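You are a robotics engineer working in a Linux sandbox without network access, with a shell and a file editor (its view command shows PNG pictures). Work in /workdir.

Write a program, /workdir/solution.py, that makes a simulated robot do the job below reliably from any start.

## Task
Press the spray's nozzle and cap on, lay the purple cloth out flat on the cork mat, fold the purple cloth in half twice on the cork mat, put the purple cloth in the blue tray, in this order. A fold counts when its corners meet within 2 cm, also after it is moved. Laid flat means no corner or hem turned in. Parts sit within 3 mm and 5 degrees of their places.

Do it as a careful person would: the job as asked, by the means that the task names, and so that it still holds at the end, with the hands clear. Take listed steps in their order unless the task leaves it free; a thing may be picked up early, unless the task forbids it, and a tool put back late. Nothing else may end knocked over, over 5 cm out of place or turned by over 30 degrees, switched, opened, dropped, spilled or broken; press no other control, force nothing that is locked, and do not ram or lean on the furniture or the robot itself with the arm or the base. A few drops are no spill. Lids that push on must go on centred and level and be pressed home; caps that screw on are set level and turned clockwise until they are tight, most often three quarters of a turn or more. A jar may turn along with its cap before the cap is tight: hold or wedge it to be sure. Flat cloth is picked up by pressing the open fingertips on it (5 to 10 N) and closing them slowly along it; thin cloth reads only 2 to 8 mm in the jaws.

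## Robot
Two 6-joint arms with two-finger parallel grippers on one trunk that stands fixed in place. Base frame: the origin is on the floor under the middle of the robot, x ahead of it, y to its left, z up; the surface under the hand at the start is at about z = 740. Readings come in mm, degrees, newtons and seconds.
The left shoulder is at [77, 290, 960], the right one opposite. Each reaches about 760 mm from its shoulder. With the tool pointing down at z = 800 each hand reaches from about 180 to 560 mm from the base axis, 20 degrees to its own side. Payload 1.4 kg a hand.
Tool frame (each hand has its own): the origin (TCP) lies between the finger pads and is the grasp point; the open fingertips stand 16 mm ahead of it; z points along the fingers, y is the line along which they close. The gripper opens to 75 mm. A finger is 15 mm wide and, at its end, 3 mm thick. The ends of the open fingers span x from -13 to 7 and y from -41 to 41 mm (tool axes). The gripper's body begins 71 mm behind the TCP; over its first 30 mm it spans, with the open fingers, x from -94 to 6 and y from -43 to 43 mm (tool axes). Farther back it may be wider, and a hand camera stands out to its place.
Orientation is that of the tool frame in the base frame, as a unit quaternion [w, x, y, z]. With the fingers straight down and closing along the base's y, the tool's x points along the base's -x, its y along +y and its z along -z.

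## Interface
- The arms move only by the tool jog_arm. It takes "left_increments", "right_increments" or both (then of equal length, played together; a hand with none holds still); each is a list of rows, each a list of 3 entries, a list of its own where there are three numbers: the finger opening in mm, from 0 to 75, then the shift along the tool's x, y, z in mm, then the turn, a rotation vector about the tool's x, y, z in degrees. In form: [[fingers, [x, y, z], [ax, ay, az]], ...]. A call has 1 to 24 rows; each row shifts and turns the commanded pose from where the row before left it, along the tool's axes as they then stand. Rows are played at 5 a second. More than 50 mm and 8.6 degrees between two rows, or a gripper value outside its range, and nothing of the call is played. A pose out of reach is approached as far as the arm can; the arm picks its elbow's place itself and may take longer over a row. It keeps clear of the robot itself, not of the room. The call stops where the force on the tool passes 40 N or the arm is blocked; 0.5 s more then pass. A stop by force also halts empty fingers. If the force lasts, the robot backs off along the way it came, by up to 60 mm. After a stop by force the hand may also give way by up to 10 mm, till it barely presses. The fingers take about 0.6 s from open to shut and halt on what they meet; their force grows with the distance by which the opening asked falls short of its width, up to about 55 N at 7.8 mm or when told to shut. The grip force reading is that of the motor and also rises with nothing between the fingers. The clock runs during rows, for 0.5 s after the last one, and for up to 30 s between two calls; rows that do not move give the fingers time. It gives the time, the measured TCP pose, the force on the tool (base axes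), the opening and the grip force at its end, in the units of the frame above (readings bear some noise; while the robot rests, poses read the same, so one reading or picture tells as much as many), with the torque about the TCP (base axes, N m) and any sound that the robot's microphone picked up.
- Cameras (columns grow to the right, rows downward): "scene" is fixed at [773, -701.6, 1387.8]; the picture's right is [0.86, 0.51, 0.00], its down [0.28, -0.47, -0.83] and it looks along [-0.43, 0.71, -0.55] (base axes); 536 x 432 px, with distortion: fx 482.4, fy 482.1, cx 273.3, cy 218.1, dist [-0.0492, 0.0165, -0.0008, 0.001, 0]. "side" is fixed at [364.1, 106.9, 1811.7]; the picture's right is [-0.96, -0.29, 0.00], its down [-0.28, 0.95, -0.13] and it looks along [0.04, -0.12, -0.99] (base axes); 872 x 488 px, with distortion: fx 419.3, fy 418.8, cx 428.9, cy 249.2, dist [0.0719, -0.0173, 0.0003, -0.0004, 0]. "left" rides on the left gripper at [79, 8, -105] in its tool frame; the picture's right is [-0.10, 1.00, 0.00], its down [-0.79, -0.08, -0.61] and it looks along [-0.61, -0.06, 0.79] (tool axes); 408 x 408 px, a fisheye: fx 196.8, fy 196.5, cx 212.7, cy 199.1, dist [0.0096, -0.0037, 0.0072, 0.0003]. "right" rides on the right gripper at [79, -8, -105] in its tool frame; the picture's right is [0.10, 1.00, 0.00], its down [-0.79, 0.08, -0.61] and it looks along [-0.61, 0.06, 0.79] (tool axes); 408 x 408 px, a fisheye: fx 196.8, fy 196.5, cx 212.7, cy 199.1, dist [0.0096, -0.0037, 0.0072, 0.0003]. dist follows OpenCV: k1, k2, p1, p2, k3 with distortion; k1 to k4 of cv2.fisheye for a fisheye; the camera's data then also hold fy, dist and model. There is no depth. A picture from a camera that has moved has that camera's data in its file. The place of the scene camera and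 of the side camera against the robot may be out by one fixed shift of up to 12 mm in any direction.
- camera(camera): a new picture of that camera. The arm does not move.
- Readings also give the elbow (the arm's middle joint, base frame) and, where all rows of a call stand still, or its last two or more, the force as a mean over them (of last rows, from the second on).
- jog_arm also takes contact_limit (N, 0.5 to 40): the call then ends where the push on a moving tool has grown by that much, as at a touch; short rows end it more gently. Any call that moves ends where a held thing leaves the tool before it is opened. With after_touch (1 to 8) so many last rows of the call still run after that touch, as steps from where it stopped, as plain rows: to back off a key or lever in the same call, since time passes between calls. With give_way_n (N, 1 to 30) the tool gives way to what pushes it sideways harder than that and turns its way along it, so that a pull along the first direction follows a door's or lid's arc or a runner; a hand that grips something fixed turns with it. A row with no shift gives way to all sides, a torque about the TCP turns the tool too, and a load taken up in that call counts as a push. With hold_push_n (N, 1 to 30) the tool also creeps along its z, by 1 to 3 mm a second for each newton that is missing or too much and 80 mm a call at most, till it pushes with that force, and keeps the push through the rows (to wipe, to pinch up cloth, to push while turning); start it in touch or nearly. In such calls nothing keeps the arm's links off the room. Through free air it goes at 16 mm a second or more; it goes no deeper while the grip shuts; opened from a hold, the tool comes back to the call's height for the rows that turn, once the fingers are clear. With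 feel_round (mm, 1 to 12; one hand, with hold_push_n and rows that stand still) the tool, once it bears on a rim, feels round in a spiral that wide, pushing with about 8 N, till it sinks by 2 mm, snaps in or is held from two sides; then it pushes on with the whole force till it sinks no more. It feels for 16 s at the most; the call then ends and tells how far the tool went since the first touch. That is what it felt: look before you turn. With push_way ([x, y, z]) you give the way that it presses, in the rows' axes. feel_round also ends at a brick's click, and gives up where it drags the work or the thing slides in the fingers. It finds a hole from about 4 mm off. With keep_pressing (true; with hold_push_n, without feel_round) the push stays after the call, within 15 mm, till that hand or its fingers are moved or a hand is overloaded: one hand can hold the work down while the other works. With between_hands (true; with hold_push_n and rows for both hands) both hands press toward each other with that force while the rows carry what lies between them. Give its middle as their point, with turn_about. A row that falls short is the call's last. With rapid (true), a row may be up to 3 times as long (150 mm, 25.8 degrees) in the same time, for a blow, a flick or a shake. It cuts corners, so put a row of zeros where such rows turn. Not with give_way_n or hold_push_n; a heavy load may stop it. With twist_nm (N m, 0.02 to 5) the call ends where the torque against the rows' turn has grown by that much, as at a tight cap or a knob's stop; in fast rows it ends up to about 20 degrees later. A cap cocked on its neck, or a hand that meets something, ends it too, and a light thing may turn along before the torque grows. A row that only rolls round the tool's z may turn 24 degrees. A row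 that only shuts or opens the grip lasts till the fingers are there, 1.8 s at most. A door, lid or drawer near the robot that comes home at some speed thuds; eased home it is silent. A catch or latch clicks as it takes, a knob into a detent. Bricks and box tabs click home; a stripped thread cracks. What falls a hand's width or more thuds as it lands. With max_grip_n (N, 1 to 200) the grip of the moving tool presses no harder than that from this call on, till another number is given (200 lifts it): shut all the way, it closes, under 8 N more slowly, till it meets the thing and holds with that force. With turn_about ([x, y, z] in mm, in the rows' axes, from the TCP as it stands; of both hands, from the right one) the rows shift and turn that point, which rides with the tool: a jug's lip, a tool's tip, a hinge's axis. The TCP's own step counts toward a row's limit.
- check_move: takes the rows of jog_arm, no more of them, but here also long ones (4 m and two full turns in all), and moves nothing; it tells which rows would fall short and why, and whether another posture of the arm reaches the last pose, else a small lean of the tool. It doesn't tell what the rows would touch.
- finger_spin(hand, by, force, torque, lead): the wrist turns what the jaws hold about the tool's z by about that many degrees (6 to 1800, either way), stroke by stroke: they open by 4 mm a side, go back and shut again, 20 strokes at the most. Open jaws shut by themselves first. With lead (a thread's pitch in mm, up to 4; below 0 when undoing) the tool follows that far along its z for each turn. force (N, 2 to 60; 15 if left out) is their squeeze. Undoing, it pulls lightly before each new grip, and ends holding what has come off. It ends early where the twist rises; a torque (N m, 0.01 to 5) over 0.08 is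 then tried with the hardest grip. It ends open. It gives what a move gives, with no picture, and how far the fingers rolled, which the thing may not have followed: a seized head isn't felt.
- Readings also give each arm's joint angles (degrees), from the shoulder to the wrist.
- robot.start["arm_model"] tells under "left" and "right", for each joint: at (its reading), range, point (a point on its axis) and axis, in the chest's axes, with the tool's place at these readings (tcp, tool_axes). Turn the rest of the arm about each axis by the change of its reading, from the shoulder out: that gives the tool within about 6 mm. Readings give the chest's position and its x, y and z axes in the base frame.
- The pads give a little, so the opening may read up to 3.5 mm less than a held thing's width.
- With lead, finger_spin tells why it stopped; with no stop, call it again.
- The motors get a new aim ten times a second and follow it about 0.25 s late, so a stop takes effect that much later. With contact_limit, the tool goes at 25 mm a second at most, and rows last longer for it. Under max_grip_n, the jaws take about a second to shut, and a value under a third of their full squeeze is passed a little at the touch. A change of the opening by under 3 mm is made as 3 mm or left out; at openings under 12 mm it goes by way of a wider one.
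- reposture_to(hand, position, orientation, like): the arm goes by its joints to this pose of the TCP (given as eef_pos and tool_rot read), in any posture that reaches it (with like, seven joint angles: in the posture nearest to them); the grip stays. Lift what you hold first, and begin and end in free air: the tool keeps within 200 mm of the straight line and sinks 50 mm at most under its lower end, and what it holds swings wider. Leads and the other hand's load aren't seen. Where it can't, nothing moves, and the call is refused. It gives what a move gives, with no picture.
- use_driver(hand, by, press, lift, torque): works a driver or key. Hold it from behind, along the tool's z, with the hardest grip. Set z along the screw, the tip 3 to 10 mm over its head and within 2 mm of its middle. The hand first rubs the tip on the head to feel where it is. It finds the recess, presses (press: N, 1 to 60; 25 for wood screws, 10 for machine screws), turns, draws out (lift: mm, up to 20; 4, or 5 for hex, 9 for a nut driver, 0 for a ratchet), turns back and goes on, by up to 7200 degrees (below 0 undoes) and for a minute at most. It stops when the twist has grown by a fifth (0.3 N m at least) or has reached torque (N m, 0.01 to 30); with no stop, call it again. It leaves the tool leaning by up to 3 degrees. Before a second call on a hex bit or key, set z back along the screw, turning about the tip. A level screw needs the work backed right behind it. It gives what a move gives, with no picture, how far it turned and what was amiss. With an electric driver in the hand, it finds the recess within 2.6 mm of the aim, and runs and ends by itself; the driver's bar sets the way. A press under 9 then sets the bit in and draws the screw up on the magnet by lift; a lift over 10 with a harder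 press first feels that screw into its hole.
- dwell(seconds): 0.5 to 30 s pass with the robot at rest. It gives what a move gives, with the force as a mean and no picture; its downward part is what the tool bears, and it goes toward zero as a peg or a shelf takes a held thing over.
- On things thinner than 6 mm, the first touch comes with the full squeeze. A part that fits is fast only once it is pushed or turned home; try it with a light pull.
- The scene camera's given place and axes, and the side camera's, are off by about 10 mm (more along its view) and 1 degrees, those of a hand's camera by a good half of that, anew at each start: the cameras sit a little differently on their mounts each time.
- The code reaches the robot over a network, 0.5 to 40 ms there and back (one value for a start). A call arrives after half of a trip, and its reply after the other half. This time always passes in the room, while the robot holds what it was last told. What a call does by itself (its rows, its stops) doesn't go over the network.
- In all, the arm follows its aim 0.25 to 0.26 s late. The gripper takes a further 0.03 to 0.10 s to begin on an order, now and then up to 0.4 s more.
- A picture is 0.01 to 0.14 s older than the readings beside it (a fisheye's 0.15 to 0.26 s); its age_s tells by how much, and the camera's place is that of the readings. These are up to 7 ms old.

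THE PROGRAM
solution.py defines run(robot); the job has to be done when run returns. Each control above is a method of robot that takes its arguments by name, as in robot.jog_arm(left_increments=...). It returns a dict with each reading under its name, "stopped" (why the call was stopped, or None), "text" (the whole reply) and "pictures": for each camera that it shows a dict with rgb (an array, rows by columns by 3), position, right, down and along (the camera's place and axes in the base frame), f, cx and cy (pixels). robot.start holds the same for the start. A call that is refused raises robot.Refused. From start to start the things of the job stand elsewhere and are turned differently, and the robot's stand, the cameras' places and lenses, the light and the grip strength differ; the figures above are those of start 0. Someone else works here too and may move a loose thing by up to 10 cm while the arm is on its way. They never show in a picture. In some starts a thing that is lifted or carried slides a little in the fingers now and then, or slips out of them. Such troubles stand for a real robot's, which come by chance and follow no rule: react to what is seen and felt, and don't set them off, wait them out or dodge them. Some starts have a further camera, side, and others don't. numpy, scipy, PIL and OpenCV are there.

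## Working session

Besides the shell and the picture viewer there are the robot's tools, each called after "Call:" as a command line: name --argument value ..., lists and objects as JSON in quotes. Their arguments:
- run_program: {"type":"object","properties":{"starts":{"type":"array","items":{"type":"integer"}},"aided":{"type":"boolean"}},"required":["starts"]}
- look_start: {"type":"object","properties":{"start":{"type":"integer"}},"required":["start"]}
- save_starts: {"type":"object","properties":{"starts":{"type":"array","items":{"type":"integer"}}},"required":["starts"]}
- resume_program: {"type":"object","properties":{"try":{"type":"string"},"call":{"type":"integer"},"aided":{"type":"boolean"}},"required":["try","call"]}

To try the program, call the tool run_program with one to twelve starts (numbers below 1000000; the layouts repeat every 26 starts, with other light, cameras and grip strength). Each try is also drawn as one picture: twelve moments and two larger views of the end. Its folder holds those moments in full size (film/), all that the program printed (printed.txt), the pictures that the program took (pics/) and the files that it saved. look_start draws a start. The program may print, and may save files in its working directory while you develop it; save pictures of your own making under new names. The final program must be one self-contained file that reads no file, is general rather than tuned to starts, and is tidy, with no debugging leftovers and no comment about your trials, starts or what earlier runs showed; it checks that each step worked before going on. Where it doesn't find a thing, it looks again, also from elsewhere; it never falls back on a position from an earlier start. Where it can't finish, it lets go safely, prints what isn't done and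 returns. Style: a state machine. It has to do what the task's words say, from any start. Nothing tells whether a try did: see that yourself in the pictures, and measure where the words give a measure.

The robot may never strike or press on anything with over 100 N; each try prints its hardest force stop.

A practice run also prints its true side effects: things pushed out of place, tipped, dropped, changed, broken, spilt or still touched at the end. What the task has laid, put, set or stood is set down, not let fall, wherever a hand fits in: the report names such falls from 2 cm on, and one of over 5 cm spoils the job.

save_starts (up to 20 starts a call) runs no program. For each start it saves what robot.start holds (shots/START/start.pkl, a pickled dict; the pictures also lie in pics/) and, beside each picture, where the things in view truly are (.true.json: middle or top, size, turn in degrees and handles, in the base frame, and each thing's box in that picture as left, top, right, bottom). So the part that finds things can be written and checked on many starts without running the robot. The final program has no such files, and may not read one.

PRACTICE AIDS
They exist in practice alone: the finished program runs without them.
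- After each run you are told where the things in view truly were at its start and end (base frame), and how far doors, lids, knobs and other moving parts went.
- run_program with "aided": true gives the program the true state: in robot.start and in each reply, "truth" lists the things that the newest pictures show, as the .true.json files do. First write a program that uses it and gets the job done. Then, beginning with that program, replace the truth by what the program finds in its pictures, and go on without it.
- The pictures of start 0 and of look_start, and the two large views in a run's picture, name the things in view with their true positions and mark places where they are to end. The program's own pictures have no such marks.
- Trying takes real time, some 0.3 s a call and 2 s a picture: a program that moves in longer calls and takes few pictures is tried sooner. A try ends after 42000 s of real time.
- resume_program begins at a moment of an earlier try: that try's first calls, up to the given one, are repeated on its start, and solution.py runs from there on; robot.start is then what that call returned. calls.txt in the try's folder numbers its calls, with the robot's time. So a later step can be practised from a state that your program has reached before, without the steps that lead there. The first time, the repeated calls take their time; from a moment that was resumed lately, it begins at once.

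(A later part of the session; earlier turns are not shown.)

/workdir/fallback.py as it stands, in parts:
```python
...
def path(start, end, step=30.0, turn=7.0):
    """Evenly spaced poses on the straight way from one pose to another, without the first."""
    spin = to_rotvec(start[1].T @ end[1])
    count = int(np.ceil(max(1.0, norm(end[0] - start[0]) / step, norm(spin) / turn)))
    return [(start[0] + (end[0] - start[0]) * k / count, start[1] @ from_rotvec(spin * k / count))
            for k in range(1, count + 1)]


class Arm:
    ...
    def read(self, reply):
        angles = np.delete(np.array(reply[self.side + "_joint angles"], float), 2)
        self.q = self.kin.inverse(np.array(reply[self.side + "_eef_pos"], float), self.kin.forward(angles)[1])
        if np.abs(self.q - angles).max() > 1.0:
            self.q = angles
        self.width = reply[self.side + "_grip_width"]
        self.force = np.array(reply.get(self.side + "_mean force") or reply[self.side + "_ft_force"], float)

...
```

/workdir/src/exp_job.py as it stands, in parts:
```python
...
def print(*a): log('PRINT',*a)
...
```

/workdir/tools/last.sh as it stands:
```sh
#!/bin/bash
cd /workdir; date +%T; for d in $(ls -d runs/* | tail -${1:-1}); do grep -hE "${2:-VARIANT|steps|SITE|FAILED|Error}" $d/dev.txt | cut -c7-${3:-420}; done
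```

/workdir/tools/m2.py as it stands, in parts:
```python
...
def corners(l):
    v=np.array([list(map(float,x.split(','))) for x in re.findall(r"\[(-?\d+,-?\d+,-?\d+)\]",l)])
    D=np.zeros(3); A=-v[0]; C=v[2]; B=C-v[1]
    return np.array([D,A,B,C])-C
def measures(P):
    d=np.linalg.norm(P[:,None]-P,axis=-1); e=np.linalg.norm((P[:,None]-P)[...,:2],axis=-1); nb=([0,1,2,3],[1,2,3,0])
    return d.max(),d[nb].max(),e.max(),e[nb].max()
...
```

```bash
cd /workdir && cat src/cloth.py | cut -c1-200
```

```text
# ---------------------------------------------------------------- handling the cloth

SHUT = 1.2


def outline_in(views, plan, z=MAT_Z + 2.0):
    """The outline of the largest patch of cloth that views show, or None."""
    round_brush = cv2.getStructuringElement(cv2.MORPH_ELLIPSE, (9, 9))
    patches = blobs(cv2.morphologyEx(cloth_map(views, plan, z).astype(np.uint8), cv2.MORPH_CLOSE, round_brush), 4000)
    return Outline(patches[0], plan, views) if patches else None


def survey(rig, aside=0.0):
    """The cloth's outline, seen from above by both hands' cameras, which follow it if it lies off the mat's middle."""
    centre = rig.mat.centre
    plan = TopMap(centre - [260.0, 400.0, 0.0], centre + [340.0, 520.0, 0.0])
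    for otherwise in (150.0, -70.0, 0.0):
        poses = {arm: (vec(min(centre[0] - 90.0, 410.0), centre[1] + arm.kin.sign * 150.0 + aside, 1010.0),
                       tool_axes(aside / 6.0 - arm.kin.sign * 25.0, 22.0)) for arm in rig.arms}
        glide(rig, poses, {arm: [OPEN] for arm in rig.arms})
        found = outline_in([arm.look() for arm in rig.arms], plan)
        better = otherwise if found is None else np.clip(found.centre[1] - centre[1], -70.0, 150.0)
        if found is not None and abs(better - aside) < 120.0:
            return found
        aside = better
    raise Failed("the cloth is not to be seen")


def pinch_postures(spots):
    """Postures for the hands at spots, and their cost. A spot is a point for the fingertips and a direction for the jaws."""
    costs = {arm: 0.3 * np.abs(wrap(2.0 * (YAWS + 90.0 - heading(jaws)))) / 2.0 + 0.15 * np.abs(wrap(YAWS - outward(arm, tip)))
             + 0.7 * np.abs(TILTS - 10.0) + np.maximum(TILTS - 30.0, 0.0) + 1000.0 * (arm.rig.tray.beside(tip) < 30.0)
             for arm, (tip, jaws) in spots.items()}
    return best_postures({arm: spot[0] for arm, spot in spots.items()}, dict.fromkeys(spots, POSTURES), costs, (0.0, 70.0))


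def hover(rig, seen, tips, postures):
    """Bring the hands over spots of the cloth and check that it still lies as it was seen. Returns the hands' views."""
    goals = {arm: tip_pose(tips[arm] + UP * 115.0, postures[arm]) if arm in tips else home(arm)
             for arm in rig.arms if arm not in holding(rig)}
    glide(rig, goals)
    rig.play({arm: path(arm.aimed, tip_pose(tips[arm] + UP * 70.0, postures[arm])) for arm in tips})
    views = {}
    for arm, tip in tips.items():
        if norm(tip_of(arm.pose) - tip - UP * 70.0) > 25.0:
            raise Failed(f"the {arm.side} hand did not get over the cloth")
        view = views[arm] = arm.look()
        view.origin, view.axes = arm.model.camera(arm.q)
        near = (norm(seen.plan.xy - tip[:2]) < 70.0) & (ndimage.distance_transform_edt(seen.mask) > 8.0)
        missing = np.mean(seen.plan.of(view, bare(view.image), MAT_Z + 2.0)[near] > 0.5)
        log('   hover', arm.side, yt(postures[arm]), round(float(missing), 2))
        if missing > 0.15:
            raise Failed("the cloth is not where it was seen")
    return views


def slip_row(stopped):
    """The row in which a call ended because cloth slid off a pad, or 0. While the jaws close, that does no harm."""
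    match = re.search(r"row (\d+).*left the tool", stopped or "")
    return int(match[1]) if match else 0


def stroke(rig, shifts, openings, push):
    """Hand by hand, press the fingertips down and move the fingers from one opening to another while the hand shifts."""
    for arm, shift in shifts.items():
        shares = np.r_[np.zeros(9), np.linspace(0.0, 1.0, 8), 1.0]
        while len(shares) > 1:
            point, axes = arm.aimed
            poses = [(point + shift * (share - shares[0]), axes) if share > last else None for last, share in zip(shares, shares[1:])]
            stopped = arm.play(poses, np.interp(shares[1:], (0.0, 1.0), openings),
                               hold_push_n=push, push_way=(arm.axes.T @ -UP).tolist(), max_grip_n=200.0)
            shares = shares[slip_row(stopped) or len(shares):]


def lower(rig, tips, postures, opening, height=12.0, rounds=1):
    """Bring the open fingertips to a height over spots, placed so that they land on them under a push."""
    goals = {arm: tip_pose(tips[arm] - 7.0 * at_height(postures[arm][:, 2], 0.0) + UP * height, postures[arm]) for arm in tips}
    rig.play({arm: path(arm.aimed, goals[arm], 15.0) + [None] for arm in tips}, dict.fromkeys(tips, [opening]))
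    for _ in range(rounds):
        settle(rig, goals)


def pinch(rig, tips, postures, opening, shifts=None):
    """Pinch the cloth up at spots. A hand that gets nothing tries once more, pressing harder."""
    lower(rig, tips, postures, opening)
    stroke(rig, shifts or dict.fromkeys(tips, np.zeros(3)), (opening, SHUT), 7.0)
    log('   pinch', [(arm.side[0], (tip_of(arm.pose) - tips[arm]).round(1).tolist(), arm.width, arm.force[2]) for arm in tips])
    for arm in set(tips) - set(holding(rig)):
        rise(rig, [arm], UP * 12.0)
        lower(rig, {arm: at_height(tip_of(arm.pose), MAT_Z)}, postures, opening)
        stroke(rig, {arm: np.zeros(3)}, (opening, SHUT), 10.0)
        log('   repinch', arm.side, arm.width)
    check_grip(rig, list(tips), opening)


def check_grip(rig, arms, opening):
    if set(holding(rig)) != set(arms):
        release(rig, arms, opening)
        raise Failed("the fingers did not get the cloth")


def settle(rig, goals):
    """Work off what the soft joints have left of a move."""
    fixes = {arm: (arm.aimed[0] + 0.85 * (point - arm.point), from_rotvec(0.7 * to_rotvec(axes @ arm.axes.T)) @ arm.aimed[1])
             for arm, (point, axes) in goals.items()}
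    rig.play({arm: [fix, None] for arm, fix in fixes.items()})


def rise(rig, arms, by=UP * 70.0):
    rig.play({arm: path(arm.pose, (arm.point + by, arm.axes), 12.0) for arm in arms})


def release(rig, arms, opening=40.0):
    rig.play(dict.fromkeys(arms, [None] * 4), dict.fromkeys(arms, np.linspace(SHUT, opening, 5)[1:]))
    rise(rig, arms)


def holding(rig):
    return [arm for arm in rig.arms if arm.grip == SHUT and 0.9 < arm.width < 14.0]


def waypoints(stages, step=60.0):
    """Points at most a step apart on the straight ways between stages, without the first."""
    points = []
    for a, b in zip(stages, stages[1:]):
        count = int(np.ceil(max(np.abs(b - a).max(), 1.0) / step))
        points += [a + (b - a) * k / count for k in range(1, count + 1)]
    return points


def carry(rig, ways, wishes, step=22.0):
    """Lead the cloth along ways, and check that it stays in the hands."""
    poses, cost = plan_carry({arm: arm.aimed for arm in ways}, ways, wishes, step)
    if cost > 1000.0:
        raise Failed("the hands cannot follow the way that the cloth has to go")
    stopped = rig.play(poses)
    if stopped or set(holding(rig)) != set(ways):
        raise Failed(f"the cloth was not carried all the way ({stopped or 'it left the fingers'})")


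def work_place(rig):
    """Where the flat cloth's middle is to lie: all on the mat, as handy as may be, and with room between it and the bottle."""
    x, y, _ = rig.posts["bottle"][0]
    beside = min(abs(x - strip_edge(rig) + 14.0), abs(x - rig.mat.centre[0] + 110.0))
    least = y + 128.0 + np.sqrt(max(145.0 ** 2 - beside ** 2, 95.0 ** 2))
    return rig.mat.centre + np.clip(vec(450.0, max(least, 2.0), MAT_Z) - rig.mat.centre, [-16.0, 0.0, 0.0], [16.0, 25.0, 0.0])


def strip_edge(rig):
    """How far ahead the once folded cloth's loose edges are to lie."""
    return max(rig.mat.centre[0] - 30.0, 430.0)


def drape(rig, arm):
    """Let the cloth hang from one hand and draw it across the mat, so that its lowest corner trails."""
    tip, side = tip_of(arm.aimed), arm.kin.sign
    middle = vec(min(rig.mat.centre[0], 470.0), *rig.mat.centre[1:])
    aside = 290.0 if arm is rig.left else min(rig.posts["bottle"][0][1] + 170.0 - middle[1], -60.0)
    way = waypoints([tip, at_height(tip, max(tip[2], MAT_Z + 120.0)), middle + vec(0.0, aside, 340.0),
                     middle + vec(0.0, side * -50.0, 40.0), middle + vec(0.0, side * -130.0, 16.0)])
    carry(rig, {arm: way}, {arm: [tool_axes(side * -45.0, 15.0)] * len(way)}, 26.0)
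    release(rig, [arm])


def fetch(rig, seen, corners, depth=24.0):
    """Take the first of some corners that a hand reaches well, and drape the cloth from it."""
    options = []
    for rank, corner in enumerate(corners):
        tip = corner.point + unit(corner.inward + unit(seen.centre - corner.point)) * depth
        for arm in rig.arms:
            postures, cost = pinch_postures({arm: (tip, np.cross(UP, corner.inward))})
            options.append((cost + 40.0 * rank + 60.0 * (arm is rig.right), arm, tip, postures))
    cost, arm, tip, postures = min(options, key=lambda option: option[0])
    if cost > 1000.0:
        raise Failed("the cloth is out of reach")
    hover(rig, seen, {arm: tip}, postures)
    pinch(rig, {arm: tip}, postures, 52.0)
    drape(rig, arm)


class Span:
    """Both hands holding the cloth. A stage is the middle between them, their line's turn from the y axis and their distance."""

    def __init__(self, rig):
        self.rig = rig
        self.first = self.stage()
        self.axes = {arm: rot(2, -self.first[3]) @ arm.axes for arm in rig.arms}

    def stage(self):
        left, right = (tip_of(arm.aimed) for arm in self.rig.arms)
        return np.r_[(left + right) / 2.0, wrap(heading(left - right) - 90.0), norm((left - right)[:2])]

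    def go(self, stages, step=22.0, lean=0.0):
        """Go through stages, leaning the hands about their line by the end."""
        scale = vec(1.0, 1.0, 1.0, 3.0, 1.0)
        way = [stage / scale for stage in waypoints([stage * scale for stage in [self.stage()] + stages])]
        leans = np.linspace(0.0, lean, len(way) + 1)[1:]
        ways = {arm: [w[:3] + arm.kin.sign * w[4] / 2.0 * along(90.0 + w[3]) for w in way] for arm in self.axes}
        wishes = {arm: [rot(2, w[3]) @ rot(1, -more) @ axes for w, more in zip(way, leans)] for arm, axes in self.axes.items()}
        carry(self.rig, ways, wishes, step)

    def tension(self):
        left, right = self.rig.arms
        return float((right.force - left.force) @ unit(left.point - right.point)) / 2.0

    def stretch(self, most):
        """Draw the hands apart till the cloth is taut. Returns their distance."""
        stage, slack = self.stage(), None
        for _ in range(20):
            if stage[4] > most:
                break
            step = 4.0 if slack is not None and self.tension() > slack + 1.0 else 8.0
            out = along(90.0 + stage[3]) * step / 2.0
            self.rig.play({arm: [(arm.aimed[0] + arm.kin.sign * out, arm.aimed[1]), None, None] for arm in self.axes}, exact=True)
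            if len(holding(self.rig)) < 2:
                raise Failed("the cloth left the fingers")
            stage = self.stage()
            slack = min(self.tension(), 1.5) if slack is None else slack
            if self.tension() > slack + 2.5:
                break
        log('   tension', round(self.tension(), 1), round(norm(tip_of(self.rig.left.pose) - tip_of(self.rig.right.pose))), round(stage[4]))
        return stage[4] + PAR['ease']


def hem_cost(seen, first, second):
    """How little the outline from one corner to another looks like a whole hem with clean corners."""
    chord = second.point - first.point
    stretch = seen.stretch(first.index, first.index + (second.index - first.index) % len(seen.points))
    bend = np.abs(np.cross(stretch - first.point, unit(chord))[:, 2]).max()
    length = 0.5 * max(SIDE - 6.0 - norm(chord), 0.0) + 1.5 * max(norm(chord) - SIDE - 6.0, 0.0)
    return length + 0.6 * bend + sum(0.3 * max(90.0 - c.angle, 0.0) + 0.6 * max(c.angle - 92.0, 0.0) for c in (first, second))


def grip_spot(corner, depth):
    return corner.point + corner.inward * depth, np.cross(UP, corner.inward)


def edge_holds(rig, ends, turn, toward):
    """Holds at two corners: on the edge between them if the cloth is to be laid toward the robot, else on the edges beside it."""
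    holds = {}
    for arm, corner in zip(rig.arms, ends):
        side, other = sorted(corner.sides, key=lambda side: side @ along(turn + 90.0) * arm.kin.sign, reverse=not toward)
        inset = 14.0 + PAR['depth0'] * np.tan(np.radians(np.clip(90.0 - corner.angle, 0.0, 35.0)))
        holds[arm] = Hold(corner.point, unit(other - (other @ side) * side), side, PAR['depth0'], inset, turn)
    return holds


def choose_grips(rig, seen, corners, last, depth, by_edges):
    """The two corners to spread the cloth from, other than those held last: spots, postures and, if edges can be raked, holds."""
    pairs = [(hem_cost(seen, a, b) + PAR['again'] * all(any(norm((c.point - p)[:2]) < 65.0 for p in last) for c in (a, b)), a, b)
             for a in corners for b in corners if norm(a.point - b.point) > 150.0]
    options = []
    for unlike, *pair in sorted(pairs, key=lambda pair: pair[0])[:5]:
        for ends in (pair, pair[::-1]):
            turn = wrap(heading(ends[0].point - ends[1].point) - 90.0)
            if abs(turn) > 115.0:
                continue
            toward = (seen.centre - ends[0].point) @ along(turn) > 0.0
            spots = {arm: grip_spot(corner, depth) for arm, corner in zip(rig.arms, ends)}
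            ways = [({arm: spot[0] for arm, spot in spots.items()}, *pinch_postures(spots), None)]
            if by_edges:
                holds = edge_holds(rig, ends, turn, toward)
                ways.append((*rake_postures(holds), holds))
            for tips, postures, cost, holds in ways:
                if cost < 1000.0:
                    pinched = (12.0 + 25.0 * (seen.area > 0.8)) * by_edges + 6.0 * toward
                    options.append((unlike + 0.06 * cost + 0.1 * abs(turn) + pinched * (holds is None), unlike, tips, postures, holds))
    return min(options, key=lambda option: option[0])[1:] if options else None


def spread(rig, seen):
    """Hang the cloth taut between both hands and lay it on the mat, the held edge leading.

    Returns the way along x that it was laid, and whether the jaws could be levelled at the end."""
    def stage(x, z):
        return vec(x, place[1], MAT_Z + z, 0.0, width)

    span, place = Span(rig), work_place(rig)
    first = span.first
    way = -np.sign((seen.centre - first[:3]) @ along(first[3]))
    end = place[0] + way * 112.0
    start = np.clip(end - way * 390.0, 240.0, 710.0)
    width = first[4]
    span.go([first + vec(0.0, 0.0, 110.0, 0.0, 0.0), stage(np.clip(first[0], 380.0, 500.0), 320.0)], 30.0)
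    width = span.stretch(330.0)
    span.go([stage(start, 315.0)], 30.0)
    spy('hang')
    level = max(abs(end - start) - 275.0, 71.0)
    span.go([stage(start + way * 70.0, 240.0), stage(start + way * level, 240.0)] + [stage(end - way * back, z) for back, z in PAR['prof']])
    tips = {arm: tip_of(arm.aimed) for arm in rig.arms}
    costs = {arm: angle_between(POSTURES, span.axes[arm]) + angle_between(POSTURES, arm.axes)
             + strain(arm, *tip_pose(tip, halfway(POSTURES, arm.axes)), spare=-5.0) for arm, tip in tips.items()}
    postures, cost = best_postures(tips, dict.fromkeys(tips, POSTURES), costs)
    log('   laid', way, first[3], first[4], width, [(yt(span.axes[a]), ytl(a.axes), yt(postures[a])) for a in tips], round(cost))
    if cost < 1000.0:
        rig.play({arm: path(arm.aimed, tip_pose(tip, postures[arm])) for arm, tip in tips.items()})
    spy('laid')
    return way, cost < 1000.0


def spread_by_edges(rig, seen, holds):
    """Spread the cloth from two raked corners. Returns where they end."""
    take(rig, seen, holds)
    signs = {arm: -np.sign(arm.axes[:, 1] @ hold.way) for arm, hold in holds.items()}
    spread(rig, seen)
    ends = [tip_of(arm.pose) for arm in holds]
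    let_fall(rig, {arm: unit(at_height(arm.axes[:, 1], 0.0)) * sign for arm, sign in signs.items()}, *PAR['fall0'])
    return ends


def spread_by_pinches(rig, seen, tips, postures, opening):
    """Spread the cloth from two pinched corners, and smooth the pinches out. Returns where they end."""
    def gathered(axes, line):
        return 0.5 * opening * abs(axes[:, 1] @ line) * line

    hover(rig, seen, tips, postures)
    line = unit(tips[rig.left] - tips[rig.right])
    pinch(rig, tips, postures, opening, {arm: -arm.kin.sign * gathered(postures[arm], line) - UP for arm in tips})
    way, level = spread(rig, seen)
    if not level:
        release(rig, rig.arms)
        return []
    stroke(rig, {arm: arm.kin.sign * gathered(arm.axes, along(90.0)) + way * gathered(arm.axes, along(0.0)) for arm in tips}, (SHUT, opening), 4.0)
    ends = [tip_of(arm.pose) for arm in tips]
    rise(rig, rig.arms)
    return ends
```

Call:
resume_program --try "116_start37" --call 208 --aided true

```text
start 37: the program ran to its end; ended at 341 s after 53 calls; force stops 0; side effects: none; picture: runs/136_start37/film.png
truly, at the start (base frame, mm): screen spray bottle middle [593.0, -276.0, 797.0], turned 165.0 degrees; black spray nozzle middle [410.0, -289.0, 748.0], turned -45.0 degrees; teal spray cap middle [365.0, -291.0, 753.0], turned 80.0 degrees; purple cloth middle [426.0, 292.0, 759.0], its own corners [[509.0, 292.0, 741.0], [466.0, 216.0, 741.0], [358.0, 305.0, 741.0], [449.0, 390.0, 741.0]], 27% lying open; cork mat top [488.0, -20.0, 743.0], turned -90.0 degrees; blue tray top [683.0, 310.0, 744.0], turned -90.0 degrees; new display middle [441.0, -406.0, 755.0], turned -90.0 degrees; cracked display middle [508.0, -557.0, 775.0], turned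 -90.0 degrees; blue keypad cover middle [508.0, -583.0, 777.0], turned -90.0 degrees; small parts board middle [513.0, -406.0, 746.0], turned -90.0 degrees
truly, at the end (base frame, mm): screen spray bottle middle [593.0, -276.0, 797.0], turned 165.0 degrees; black spray nozzle middle [410.0, -289.0, 748.0], turned -45.0 degrees; teal spray cap middle [365.0, -291.0, 753.0], turned 80.0 degrees; purple cloth middle [426.0, 2.0, 747.0], its own corners [[514.0, 122.0, 744.0], [476.0, -122.0, 755.0], [489.0, -129.0, 751.0], [474.0, 149.0, 747.0]], 50% lying open; cork mat top [488.0, -20.0, 743.0], turned -90.0 degrees; blue tray top [683.0, 310.0, 744.0], turned -90.0 degrees; new display middle [441.0, -406.0, 755.0], turned -90.0 degrees; small parts board middle [513.0, -406.0, 746.0], turned -90.0 degrees; cracked display middle [508.0, -557.0, 775.0], turned -90.0 degrees
```

```bash
cd /workdir && tools/last.sh 20 'steps|SITE|lifted|put' 900
```

```text
22:54:29
    lifted r w3.0 (-2, 29, 0) 2:[-2,-6,12] 3:[-2,-9,6]
    lifted r w2.8 (1, 29, 0) 0:[-2,2,10] 3:[-40,-15,-29]
    put r w24.4 (1, 29, 0) 0:[-2,24,14] 3:[4,-4,5]
    lifted r w2.8 (2, 29, -1) 0:[-3,2,27] 3:[-2,-9,15]
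    lifted r w2.5 (-6, 34, 0) 2:[-1,-18,2] 3:[-2,0,-2]
    lifted r w2.3 (1, 32, -1) 0:[-8,-11,0] 3:[-2,-5,18]
    lifted r w2.3 (-2, 42, -1) 1:[-3,2,0] 2:[-2,-7,20]
    lifted r w2.2 (-6, 32, -2) 0:[-3,-5,3] 1:[-8,-32,16]
    steps (2, 40) w30 pin24,22 dip2.4 F2,23 0:[0,1,8] 3:[0,7,2] | w20 pin23,21 dip1.6 F-3,22 0:[-4,-1,10] 3:[-4,6,2] | w14 pin16,17 dip1.1 F-1,7 0:[1,1,16] 3:[-3,6,1] | w8 pin13,11 dip0.1 F1,6 0:[3,-5,17] 3:[-1,1,2] | w2 pin13,12 dip-0.0 F-4,8 0:[8,-6,17] 3:[-3,0,1]
    lifted r w2.1 (1, 41, 0) 0:[-2,-17,13] 3:[-31,-13,-20]
SITE r l w 2.1 bottom [-31,13,-20] top [-2,17,13] far moved [2,3,0] [-1,0,0]
    put r w23.9 (2, 40, 0) 0:[-2,-2,6] 3:[-1,-2,3]
    steps (2, 12) w30 pin20,21 dip1.8 F-1,23 1:[1,1,1] 2:[6,6,1] | w20 pin22,22 dip1.2 F-5,26 1:[2,1,1] 2:[6,6,1] | w14 pin22,21 dip1.0 F-4,24 1:[9,10,4] 2:[5,6,1] | w8 pin21,20 dip0.3 F-4,14 1:[13,13,3] 2:[5,9,1] | w3 pin19,20 dip0.0 F-3,10 1:[15,13,3] 2:[7,11,1]
    lifted r w2.3 (3, 12, 1) 1:[-1,-5,-1] 2:[-2,-11,-4]
SITE r r w 2.3 bottom [-2,-11,-4] top [-1,-5,-1] far moved [13,-11,-4] [0,-2,0]
    put r w23.7 (2, 12, 1) 1:[-2,15,2] 2:[0,8,2]
    steps (2, 40) w30 pin25,21 dip2.6 F3,23 0:[-1,1,5] 3:[0,7,2] | w21 pin24,21 dip1.5 F-3,22 0:[-4,1,9] 3:[-3,8,2] | w15 pin23,18 dip1.1 F-3,20 0:[5,5,18] 3:[-1,5,2] | w8 pin21,15 dip0.2 F-4,11 0:[13,-6,18] 3:[14,6,10] | w2 pin21,14 dip0.0 F-4,7 0:[16,-6,20] 3:[16,7,9]
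    lifted r w2.3 (1, 42, 0) 0:[-1,-20,15] 3:[-3,-6,5]
SITE r l w 2.3 bottom [-3,6,5] top [-1,20,15] far moved [7,14,0] [-1,3,3]
    put r w23.9 (1, 42, 1) 0:[3,-4,17] 3:[5,1,12]
    steps (2, 12) w30 pin19,21 dip1.7 F-2,24 1:[3,0,1] 2:[-1,10,5] | w20 pin21,22 dip0.8 F-6,27 1:[3,3,7] 2:[7,15,10] | w13 pin21,22 dip0.7 F-5,26 1:[7,2,9] 2:[10,13,12] | w7 pin22,21 dip0.2 F-3,17 1:[20,2,17] 2:[18,12,14] | w2 pin21,19 dip0.0 F-4,10 1:[19,1,17] 2:[18,11,15]
    lifted r w2.5 (3, 13, 0) 1:[0,-16,13] 2:[0,-6,12]
SITE r r w 2.5 bottom [0,-6,12] top [0,-16,13] far moved [0,0,0] [0,0,0]
    put r w24.2 (2, 12, 0) 1:[5,1,6] 2:[4,9,11]
    steps (2, 40) w30 pin22,20 dip2.4 F2,22 0:[0,1,7] 3:[0,7,2] | w20 pin22,20 dip-0.1 F-2,22 0:[-4,1,9] 3:[-4,8,3] | w13 pin21,19 dip-3.2 F2,20 0:[5,2,17] 3:[0,10,1] | w7 pin17,15 dip-1.5 F0,7 0:[14,1,16] 3:[1,16,1] | w2 pin18,15 dip-0.0 F1,4 0:[14,0,16] 3:[4,18,1]
    lifted r w2.3 (0, 41, 2) 0:[-2,-12,11] 3:[-12,5,-4]
SITE r l w 2.3 bottom [-12,-5,-4] top [-2,12,11] far moved [1,4,0] [-1,1,0]
    put r w23.5 (0, 41, 2) 0:[3,-2,17] 3:[3,8,1]
    steps (2, 12) w29 pin20,21 dip1.8 F-1,24 1:[1,2,1] 2:[6,7,1] | w20 pin22,21 dip-0.5 F-4,26 1:[3,2,3] 2:[5,6,1] | w13 pin22,20 dip-3.3 F1,19 1:[11,7,9] 2:[5,6,3] | w7 pin19,19 dip-1.5 F1,14 1:[14,12,3] 2:[5,7,4] | w2 pin18,19 dip-0.0 F-1,12 1:[16,13,1] 2:[5,6,1]
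    lifted r w1.8 (3, 12, -1) 1:[0,-5,-3] 2:[-26,-13,-22]
SITE r r w 1.8 bottom [-26,-13,-22] top [0,-5,-3] far moved [1,0,0] [0,0,0]
    put r w23.9 (2, 12, -1) 1:[10,14,4] 2:[5,5,4]
    steps (2, 40) w42 pin29,21 dip2.1 F1,24  | w23 pin30,21 dip1.0 F-2,23  | w15 pin31,19 dip1.0 F-3,21  | w9 pin31,15 dip0.3 F-4,12  | w2 pin30,14 dip-0.0 F-4,6 
    lifted r w2.1 (1, 42, 1) 0:[-3,-13,9] 3:[-3,-6,2]
SITE r l [0,-1][7,0][1,2] w 2.1 bottom [-3,6,2] top [-3,13,9] far moved [2,7,1] [-2,1,0]
    put r w24.4 (2, 41, 1) 0:[2,2,24] 3:[5,-2,12]
    steps (2, 12) w42 pin25,22 dip0.7 F-4,24  | w22 pin26,22 dip0.1 F-7,26  | w15 pin26,22 dip0.3 F-5,26  | w12 pin29,21 dip0.1 F-5,14  | w3 pin31,22 dip-0.0 F-4,8 
    lifted r w2.1 (3, 12, 0) 1:[-1,-5,-1] 2:[-35,-17,-20]
SITE r r [2,1][8,1][3,3] w 2.1 bottom [-35,-17,-20] top [-1,-5,-1] far moved [1,1,-1] [0,0,0]
    put r w24.2 (2, 12, 0) 1:[7,14,6] 2:[6,4,6]
    steps (-1, 35) w42 pin26,19 dip1.1 F-3,22  | w23 pin28,19 dip0.4 F-3,21  | w16 pin28,18 dip0.7 F-2,21  | w9 pin25,15 dip-0.1 F-4,12  | w3 pin24,14 dip-0.1 F-4,7 
    lifted r w1.9 (-4, 37, 2) 2:[-7,-27,17] 3:[-2,0,4]
SITE r l [2,5][9,-3][8,2] w 1.9 bottom [-2,0,4] top [-7,27,17] far moved [0,0,0] [0,0,0]
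    put r w23.8 (-3, 36, 2) 2:[4,-20,4] 3:[9,7,10]
    steps (-1, 18) w41 pin24,21 dip0.1 F-4,27  | w22 pin25,22 dip-0.2 F-8,30  | w15 pin25,22 dip0.2 F-7,30  | w8 pin27,21 dip-0.0 F-6,18  | w2 pin28,20 dip-0.0 F-4,12 
    lifted r w2.1 (0, 18, -1) 0:[-38,-11,-28] 1:[5,-15,-4]
SITE r r [3,15][7,5][1,12] w 2.1 bottom [-38,-11,-28] top [5,-15,-4] far moved [0,0,1] [1,1,0]
    put r w23.8 (0, 18, -1) 0:[5,7,1] 1:[26,0,17]
    steps (-2, 33) w42 pin30,23 dip1.9 F-3,22  | w24 pin32,23 dip1.0 F-3,22  | w16 pin33,22 dip1.1 F-2,22  | w7 pin29,19 dip0.2 F-4,14  | w4 pin30,15 dip-0.0 F-4,7 
    lifted r w2.3 (-3, 34, 1) 0:[-1,-25,12] 1:[-3,-3,1]
SITE r l [0,7][6,0][1,11] w 2.3 bottom [-3,3,1] top [-1,25,12] far moved [0,0,0] [0,0,0]
    put r w24.1 (-3, 34, 1) 0:[8,-9,11] 1:[8,11,1]
    steps (-2, -5) w42 pin27,21 dip0.8 F-3,19  | w23 pin28,22 dip0.1 F-5,20  | w15 pin30,23 dip0.4 F-4,20  | w9 pin33,25 dip0.3 F-1,6  | w2 pin34,23 dip0.0 F-2,5 
    lifted r w2.3 (0, -6, 1) 2:[0,-21,-1] 3:[0,-7,14]
SITE r r [0,11][4,4][1,16] w 2.3 bottom [0,-21,-1] top [0,-7,14] far moved [0,2,0] [0,0,0]
    put r w24.1 (-1, -6, 1) 2:[1,5,1] 3:[15,8,3]
    steps (0, 40) w42 pin26,21 dip2.1 F-2,23  | w24 pin28,21 dip1.0 F-2,23  | w17 pin29,20 dip1.1 F-2,23  | w8 pin22,15 dip0.0 F1,4  | w2 pin27,12 dip-0.0 F-4,7 
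    lifted r w2.4 (-1, 41, 0) 0:[-32,-12,-20] 1:[-2,-15,-2]
SITE r l [1,-1][14,1][1,1] w 2.4 bottom [-32,12,-20] top [-2,15,-2] far moved [0,0,1] [0,0,0]
    put r w23.9 (0, 40, 0) 0:[8,0,3] 1:[10,-8,1]
    steps (0, 12) w42 pin23,24 dip0.3 F-4,26  | w22 pin25,24 dip-0.2 F-7,25  | w15 pin24,24 dip0.1 F-6,26  | w8 pin25,23 dip-0.0 F-5,17  | w2 pin30,23 dip-0.0 F-3,8 
    lifted r w2.5 (0, 12, 0) 2:[-1,-22,13] 3:[-35,-16,-26]
SITE r r [-2,3][10,0][1,2] w 2.5 bottom [-35,-16,-26] top [-1,-22,13] far moved [0,0,0] [0,0,0]
    put r w23.9 (0, 11, -1) 2:[15,-1,16] 3:[5,6,1]
    steps (0, 38) w42 pin27,20 dip2.0 F-0,22  | w23 pin29,20 dip0.8 F-4,21  | w15 pin28,19 dip0.8 F-2,22  | w12 pin27,13 dip0.0 F-0,2  | w3 pin27,12 dip-0.0 F-4,6 
    lifted r w2.7 (0, 39, 0) 0:[-6,-10,-6] 1:[-10,-21,4]
SITE r l [2,8][3,0][1,1] w 2.7 bottom [-6,10,-6] top [-10,21,4] far moved [2,1,0] [0,0,-1]
    put r w24.1 (0, 38, 0) 0:[15,1,1] 1:[13,-10,1]
    steps (0, 12) w42 pin26,21 dip0.7 F-3,23  | w24 pin28,21 dip0.2 F-7,21  | w15 pin29,21 dip0.6 F-4,22  | w9 pin31,20 dip0.2 F-5,12  | w3 pin33,18 dip0.0 F-3,7 
    lifted r w3.1 (1, 12, 0) 2:[0,-18,12] 3:[-1,-6,12]
SITE r r [-1,3][11,2][5,8] w 3.1 bottom [-1,-6,12] top [0,-18,12] far moved [0,0,0] [0,0,0]
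    put r w23.5 (0, 12, 0) 2:[13,-3,15] 3:[10,3,9]
    steps (2, 38) w34 f-2,-5 pin33,15,-3 F18 0:[-7,2,3] 3:[-5,8,1] | w27 f8,9 pin33,14,-1 F15 0:[4,2,18] 3:[6,9,15] | w15 f17,3 pin32,11,3 F1 0:[16,-2,13] 3:[22,8,12] | w3 f20,3 pin23,10,3 F2 0:[20,-4,12] 3:[21,8,14]
    lifted r w3.0 (1, 38, 0) 0:[-3,-11,6] 3:[-2,0,8]
SITE r l [0,-1][7,1][1,2] w 3.0 bottom [-2,0,8] top [-3,11,6] far moved [11,19,0] [3,9,3]
    put r w24.2 (2, 38, 0) 0:[-6,-19,8] 3:[-7,-10,2]
    steps (2, 12) w33 f1,-2 pin34,18,-0 F16 1:[2,4,2] 2:[3,12,9] | w27 f8,11 pin33,16,1 F9 1:[12,5,16] 2:[15,16,16] | w16 f16,4 pin32,16,4 F3 1:[21,10,11] 2:[22,14,5] | w5 f20,6 pin25,15,6 F8 1:[26,6,15] 2:[25,14,7]
    lifted r w2.8 (1, 13, 0) 1:[0,-8,8] 2:[-1,0,0]
SITE r r [1,3][10,0][5,1] w 2.8 bottom [-1,0,0] top [0,-8,8] far moved [0,1,-1] [0,1,-1]
    put r w23.7 (0, 12, 0) 1:[19,2,12] 2:[10,15,22]
    steps (2, 38) w46 f-6,-5 pin40,16,-2 F17 0:[0,0,3] 3:[0,6,1] B[0,0] | w34 f1,-6 pin35,15,-4 F17 0:[-5,2,2] 3:[-3,7,1] B[4,5] | w26 f17,7 pin42,14,-1 F17 0:[10,0,14] 3:[7,4,1] B[4,5] | w15 f20,5 pin35,11,4 F0 0:[13,-2,10] 3:[-5,-3,1] B[4,6] | w2 f20,7 pin22,8,7 F5 0:[18,-3,4] 3:[-5,-3,1] B[4,6]
    lifted r w2.1 (1, 38, 0) 0:[-3,-11,-6] 3:[-41,-12,-30]
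SITE r l [0,-1][6,0][1,2] w 2.1 bottom [-41,12,-30] top [-3,11,-6] tip [36,-8,31] far moved [4,6,1] [0,2,1]
    put r w23.9 (2, 38, 0) 0:[18,-5,3] 3:[-5,-4,1]
    steps (2, 38) w34 f-2,-2.5 pin33,22,0.5 F11 0:[0,0,3] 3:[1,7,1] B[0,0] | w34 f-1,-2.7 pin34,22,0.1 F10 0:[0,0,3] 3:[1,7,1] B[0,0] | w34 f0,-3.2 pin35,22,-0.2 F12 0:[1,1,3] 3:[1,7,1] B[0,0] | w34 f1,-3.4 pin35,21,-0.4 F12 0:[1,1,3] 3:[1,7,1] B[0,0] | w28 f8,10.0 pin33,17,-0.0 F13 0:[2,-8,5] 3:[1,1,3] B[0,-1] | w16 f11,9.5 pin26,9,8.6 F0 0:[-6,-18,3] 3:[-6,-9,1] B[0,3] | w0 f20,7.7 pin20,11,7.7 F0 0:[-6,-18,3] 3:[-6,-9,1] B[0,3]
    lifted r w0.0 (0, 38, 1) 0:[-39,-29,-32] 3:[-40,-20,-34]
SITE r l [1,0][7,0][1,2] w 0.0 bottom [-40,20,-34] top [-39,29,-32] tip [34,-11,35] far moved [0,3,0] [-1,2,0]
    put r w23.7 (0, 39, 2) 0:[-6,-18,3] 3:[-6,-9,1]
    steps (2, 12) w34 f-5,-0.5 pin29,17,1.9 F7 1:[1,1,3] 2:[7,4,3] B[0,0] | w34 f-4,-0.5 pin30,17,2.0 F8 1:[1,1,3] 2:[8,4,3] B[0,0] | w34 f-2,-0.3 pin32,17,2.4 F8 1:[3,0,4] 2:[10,4,3] B[0,0] | w34 f-1,-0.1 pin33,17,2.4 F8 1:[4,0,4] 2:[11,4,3] B[0,0] | w27 f5,11.5 pin30,17,1.3 F10 1:[3,1,6] 2:[10,4,5] B[0,0] | w15 f13,4.0 pin28,16,3.5 F2 1:[1,1,1] 2:[9,3,1] B[0,0] | w0 f23,3.4 pin23,15,3.4 F3 1:[4,1,1] 2:[11,3,1] B[0,0]
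    lifted r w0.0 (2, 13, 1) 1:[-35,-14,-28] 2:[-28,-12,-28]
SITE r r [7,0][3,1][2,1] w 0.0 bottom [-28,-12,-28] top [-35,-14,-28] tip [37,14,29] far moved [0,0,0] [0,0,0]
    put r w23.9 (1, 12, 1) 1:[2,0,1] 2:[9,2,1]
    steps (2, 38) w46 f-3,-4.5 pin42,15,-2.3 F14 0:[-1,0,4] 3:[0,7,2] B[0,0] | w32 f8,-4.4 pin40,14,-2.5 F15 0:[2,1,5] 3:[4,7,2] B[0,0] | w27 f14,10.2 pin39,14,-0.4 F11 0:[12,0,20] 3:[7,13,9] B[0,0] | w13 f21,1.6 pin34,10,1.0 F2 0:[16,-2,4] 3:[8,13,3] B[3,6] | w2 f31,4.2 pin33,11,4.2 F0 0:[29,-2,5] 3:[1,8,4] B[3,6]
    lifted r w2.1 (0, 39, 1) 0:[-3,-11,-1] 3:[-44,-5,-29]
SITE r l [0,-1][7,0][1,2] w 2.1 bottom [-44,5,-29] top [-3,11,-1] tip [45,-12,33] far moved [3,6,0] [0,4,0]
    put r w24.4 (1, 38, 1) 0:[11,-2,3] 3:[0,8,3]
    steps (2, 12) w46 f-2,-1.5 pin44,16,0.5 F14 1:[5,1,6] 2:[11,5,5] B[0,0] | w34 f8,0.5 pin42,15,2.4 F8 1:[9,2,5] 2:[10,5,5] B[0,0] | w27 f16,11.3 pin41,15,0.6 F12 1:[21,5,20] 2:[17,4,13] B[0,0] | w13 f27,1.9 pin40,15,1.5 F11 1:[28,17,12] 2:[10,4,7] B[0,0] | w2 f32,2.8 pin34,14,2.8 F7 1:[34,27,5] 2:[10,4,7] B[29,-16]
    lifted r w1.8 (2, 12, 0) 1:[0,13,2] 2:[-38,-12,-20]
SITE r r [6,0][6,1][2,1] w 1.8 bottom [-38,-12,-20] top [0,13,2] tip [49,14,28] far moved [29,-16,-2] [-1,0,1]
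    put r w24.4 (1, 12, -1) 1:[16,15,12] 2:[9,2,8]grep: runs/131_start104/dev.txt: No such file or directory
grep: runs/135_start37/dev.txt: No such file or directory
```

```bash
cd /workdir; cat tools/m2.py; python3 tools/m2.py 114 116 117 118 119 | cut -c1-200
```

```text
# usage: m2.py RUN.. : second-fold misses by several measures (3-D all pairs / 3-D neighbours / 2-D all / 2-D neighbours)
import sys,glob,re,numpy as np
def corners(l):
    v=np.array([list(map(float,x.split(','))) for x in re.findall(r"\[(-?\d+,-?\d+,-?\d+)\]",l)])
    D=np.zeros(3); A=-v[0]; C=v[2]; B=C-v[1]
    return np.array([D,A,B,C])-C
def measures(P):
    d=np.linalg.norm(P[:,None]-P,axis=-1); e=np.linalg.norm((P[:,None]-P)[...,:2],axis=-1); nb=([0,1,2,3],[1,2,3,0])
    return d.max(),d[nb].max(),e.max(),e[nb].max()
if __name__=='__main__':
  for g in sys.argv[1:]:
    R=[]
    for d in sorted(glob.glob(f'/workdir/runs/{g}_*')):
        try: L=open(d+'/dev.txt').read().split('\n')
        except: continue
        new=False
        for l in L:
            if 'STATE fold_second' in l: new=True
            if 'MISS2 fold2' in l and new: R.append(measures(corners(l))); new=False
    if R:
        R=np.array(R); print(g,len(R),'ok',(R<=20.4).sum(0),'med',np.median(R,0).round(),sorted(R[:,0].round().astype(int).tolist()))
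114 8 ok [0 1 1 2] med [28. 28. 28. 27.] [21, 23, 26, 27, 29, 37, 38, 58]
116 6 ok [1 1 2 2] med [31. 28. 29. 28.] [18, 21, 30, 31, 34, 43]
117 10 ok [2 3 4 4] med [29. 27. 27. 25.] [19, 20, 23, 23, 28, 30, 41, 49, 61, 233]
118 16 ok [3 3 5 5] med [33. 33. 29. 29.] [10, 18, 20, 22, 26, 26, 29, 33, 33, 37, 40, 47, 67, 134, 138, 152]
119 21 ok [1 2 4 5] med [30. 30. 27. 26.] [18, 22, 23, 24, 25, 26, 27, 27, 29, 30, 30, 31, 32, 36, 37, 37, 40, 40, 40, 45, 51]
```

```bash
cd /workdir && cat > tools/m3.py <<'E'
import sys,glob,re,numpy as np
sys.path.insert(0,'/workdir/tools')
from m2 import corners,measures
s=lambda a: ','.join(f'{int(x):3d}' for x in a)
for g in sys.argv[1:]:
    for d in sorted(glob.glob(f'/workdir/runs/{g}_*')):
        try: L=open(d+'/dev.txt').read().split('\n')
        except: continue
        new=False; m1=''; n=0; dr=''
        for l in L:
            if 'MISS1' in l: m1=re.findall(r"\[(-?\d+,-?\d+),-?\d+\]",l); n=0
            if 'DRAW fold2' in l: dr=re.sub(r"[{}' ]",'',l.split('fold2')[1])
            if '   under' in l: n+=1
            if 'lifted r' in l: w=l.split()[2]
            if 'STATE fold_second' in l: new=True
            if 'MISS2 fold2' in l and new:
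                P=corners(l); new=False
                if measures(P)[0]<70: print(d.split('/')[-1].replace('start',''),'m1',' '.join(m1),'n',n,w,'| D',s(P[0]),'| A',s(P[1]),'| B',s(P[2]),'| max',int(measures(P)[0]),dr)
E
python3 tools/m3.py 117 118 119
```

```text
117_14 m1 -15,9 -20,0 n 1 r | D   3, -7,  8 | A  26,-14,  1 | B  25,  4,  4 | max 29 sw2:28.0,dip2:0.9
117_14 m1 -2,9 12,-4 n 1 r | D  -9, 13, 23 | A   3, -8, 11 | B  -3,  6,  6 | max 27 sw2:10.0,dip2:1.6
117_15 m1 -12,13 -3,7 n 1 r | D  -3, 12,  4 | A -32, 41,  5 | B   9, -4,  4 | max 60 sw2:10.0,dip2:0.9
117_18 m1 -9,8 -2,5 n 1 r | D   3, -3, 14 | A  14,  9, 16 | B   4,  3,  0 | max 23 sw2:28.0,dip2:1.6
117_18 m1 -2,19 -4,7 n 1 r | D  10,-20, 14 | A -14,-14,  0 | B  32, -5, 14 | max 48 sw2:28.0,dip2:0.9
117_21 m1 0,1 16,4 n 1 r | D   1,-28, 10 | A  11,-39,  0 | B   0,-13,  0 | max 40 sw2:28.0,dip2:0.9
117_23 m1 4,2 -4,4 n 1 r | D   4,  3, 18 | A   0,  6, 13 | B   4, -3,  2 | max 18 sw2:10.0,dip2:0.9
117_25 m1 -14,11 15,4 n 1 r | D -18, -6, 13 | A  -3, -2, 13 | B -13,  2,  9 | max 23 sw2:28.0,dip2:1.6
117_8 m1 -14,7 -9,0 n 1 r | D  -1,  6, 10 | A  16,  1,  1 | B   8,  0,  0 | max 19 sw2:10.0,dip2:1.6
118_1 m1 11,0 2,-20 n 1 r | D  -7, 17, 19 | A -12,  8,  7 | B  -1,  7,  7 | max 26 early2:24.0
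118_13 m1 -11,2 -5,4 n 1 r | D  -7, 15, 15 | A  -4, -8, 22 | B  17, 10, -3 | max 37 early2:24.0
118_13 m1 -10,13 -14,5 n 1 r | D   4, 21, 16 | A  17, -9,  7 | B  13,-15,  1 | max 40 early2:24.0
118_13 m1 -8,10 7,8 n 1 r | D  -3,  3,  4 | A  -1, -4,  2 | B  -3, -7,  1 | max 10 early2:0.0
118_21 m1 -9,9 3,-3 n 1 r | D   2, 26,  8 | A   9, 27,  4 | B  -3,  1,  1 | max 28 early2:24.0
118_21 m1 2,4 11,17 n 1 r | D  -8, -1, 13 | A -12,-12,  7 | B -11,-16,  4 | max 19 early2:0.0
118_23 m1 -12,1 14,7 n 2 r | D -17,  1,  7 | A -10,  5, 13 | B -11, -7,  0 | max 18 early2:24.0
118_24 m1 -5,16 0,6 n 1 r | D  10, 54,  3 | A  -7,-11,  3 | B   0, -7,  2 | max 67 early2:24.0
118_24 m1 -9,18 1,2 n 1 r | D -12, -1, 21 | A -15,-10,  6 | B  10, 10,  0 | max 32 early2:24.0
118_3 m1 -1,19 -8,8 n 1 r | D  -6,-16, 12 | A   6,-10,  0 | B   9, -4,  1 | max 22 early2:24.0
118_3 m1 11,9 -9,1 n 1 r | D   9, 18,  9 | A   0, -2, 13 | B  39, 20, -1 | max 46 early2:24.0
118_5 m1 9,9 2,5 n 1 r | D  -6, 14,  9 | A -21,  2,  5 | B  -5,-12,  7 | max 26 early2:0.0
118_6 m1 5,13 -3,-4 n 1 r | D   0, 29, 16 | A   5, 13,  6 | B   3,  1,  6 | max 33 early2:0.0
119_11 m1 7,1 3,7 n 1 r | D   9, 16,  5 | A   6,  4,  4 | B   0, -9,  1 | max 26 r2:low,out2:8.0,depth2:20.0
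119_11 m1 5,-2 -7,8 n 1 r | D  36,  7,  1 | A  23,-20, -7 | B  11, -7,  0 | max 36 r2:high,out2:8.0,depth2:20.0
119_12 m1 9,0 10,4 n 2 r | D  20, 21, 27 | A   9, -7, 16 | B   3, 10,  6 | max 39 r2:high,out2:8.0,depth2:20.0
119_14 m1 15,4 2,3 n 1 r | D  12, 12,  7 | A  -7,-13, -2 | B  31, 21, -9 | max 51 r2:low,out2:8.0,depth2:20.0
119_15 m1 -2,0 4,-13 n 1 r | D   4, 23, 19 | A  -3,  2,  9 | B  -3, 16, 13 | max 30 r2:high,out2:8.0,depth2:24.0
119_16 m1 13,7 3,-3 n 3 r | D  21, 16, 15 | A  16,  4, 17 | B  -2,  3,  2 | max 30 r2:high,out2:8.0,depth2:20.0
119_16 m1 -13,2 2,4 n 1 r | D -23, 16, 24 | A   0,  0,  8 | B  -1, -1,  2 | max 36 r2:high,out2:1.0,depth2:20.0
119_19 m1 -2,2 16,-8 n 1 r | D  -3, 10, 19 | A  -2, -2, 12 | B  -7, -1,  9 | max 21 r2:low,out2:1.0,depth2:20.0
119_20 m1 11,7 3,3 n 2 r | D  28, 10, 12 | A  22, -8, 15 | B  20, 15,  0 | max 32 r2:high,out2:8.0,depth2:20.0
119_20 m1 0,4 8,5 n 2 r | D   6, 18, 19 | A   7, 13, 17 | B  -1,  1,  2 | max 26 r2:high,out2:1.0,depth2:20.0
119_20 m1 -12,3 7,-2 n 2 r | D  -8, -4, 16 | A  -5,-19, 10 | B   6,  0,  2 | max 23 r2:low,out2:8.0,depth2:24.0
119_25 m1 10,4 -16,-7 n 1 r | D  19, 20,  9 | A  17, 14,  0 | B  12,  2,  6 | max 29 r2:low,out2:1.0,depth2:20.0
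119_25 m1 1,2 3,-3 n 3 r | D   8, -5,  0 | A  -2,-14,  3 | B  16, 22,  0 | max 40 r2:low,out2:8.0,depth2:20.0
119_4 m1 2,1 7,-1 n 2 r | D   5,  9, 12 | A  -1, -3, 11 | B  -6,  1,  0 | max 18 r2:high,out2:8.0,depth2:20.0
119_4 m1 6,8 0,-7 n 1 r | D  -2,  0, 11 | A  -9,-23,  0 | B  12, 16,  5 | max 44 r2:low,out2:1.0,depth2:24.0
119_4 m1 -1,11 8,-1 n 1 r | D  -1, 20, 16 | A  10, -2, 14 | B  -8,  1, 13 | max 25 r2:high,out2:8.0,depth2:20.0
119_7 m1 5,-4 -1,1 n 1 r | D   6,  4, 10 | A  11, -1,  8 | B  14, 21, -3 | max 25 r2:low,out2:8.0,depth2:24.0
119_7 m1 6,-4 2,-4 n 2 r | D  15, 16,  3 | A   3,-17, 20 | B   6, 19,  4 | max 39 r2:low,out2:8.0,depth2:24.0
119_7 m1 -7,11 9,1 n 1 r | D -23, -4, 21 | A -14,-12, 16 | B  -7, -4,  0 | max 31 r2:low,out2:1.0,depth2:24.0
119_9 m1 11,1 13,6 n 1 r | D  24, 16,  0 | A   7, -8,  1 | B  -8,  0,  3 | max 35 r2:high,out2:8.0,depth2:20.0
119_9 m1 -13,6 1,-1 n 1 r | D  -6,  9, 21 | A   8, -3, 11 | B  -2, -1,  1 | max 23 r2:low,out2:8.0,depth2:20.0
```

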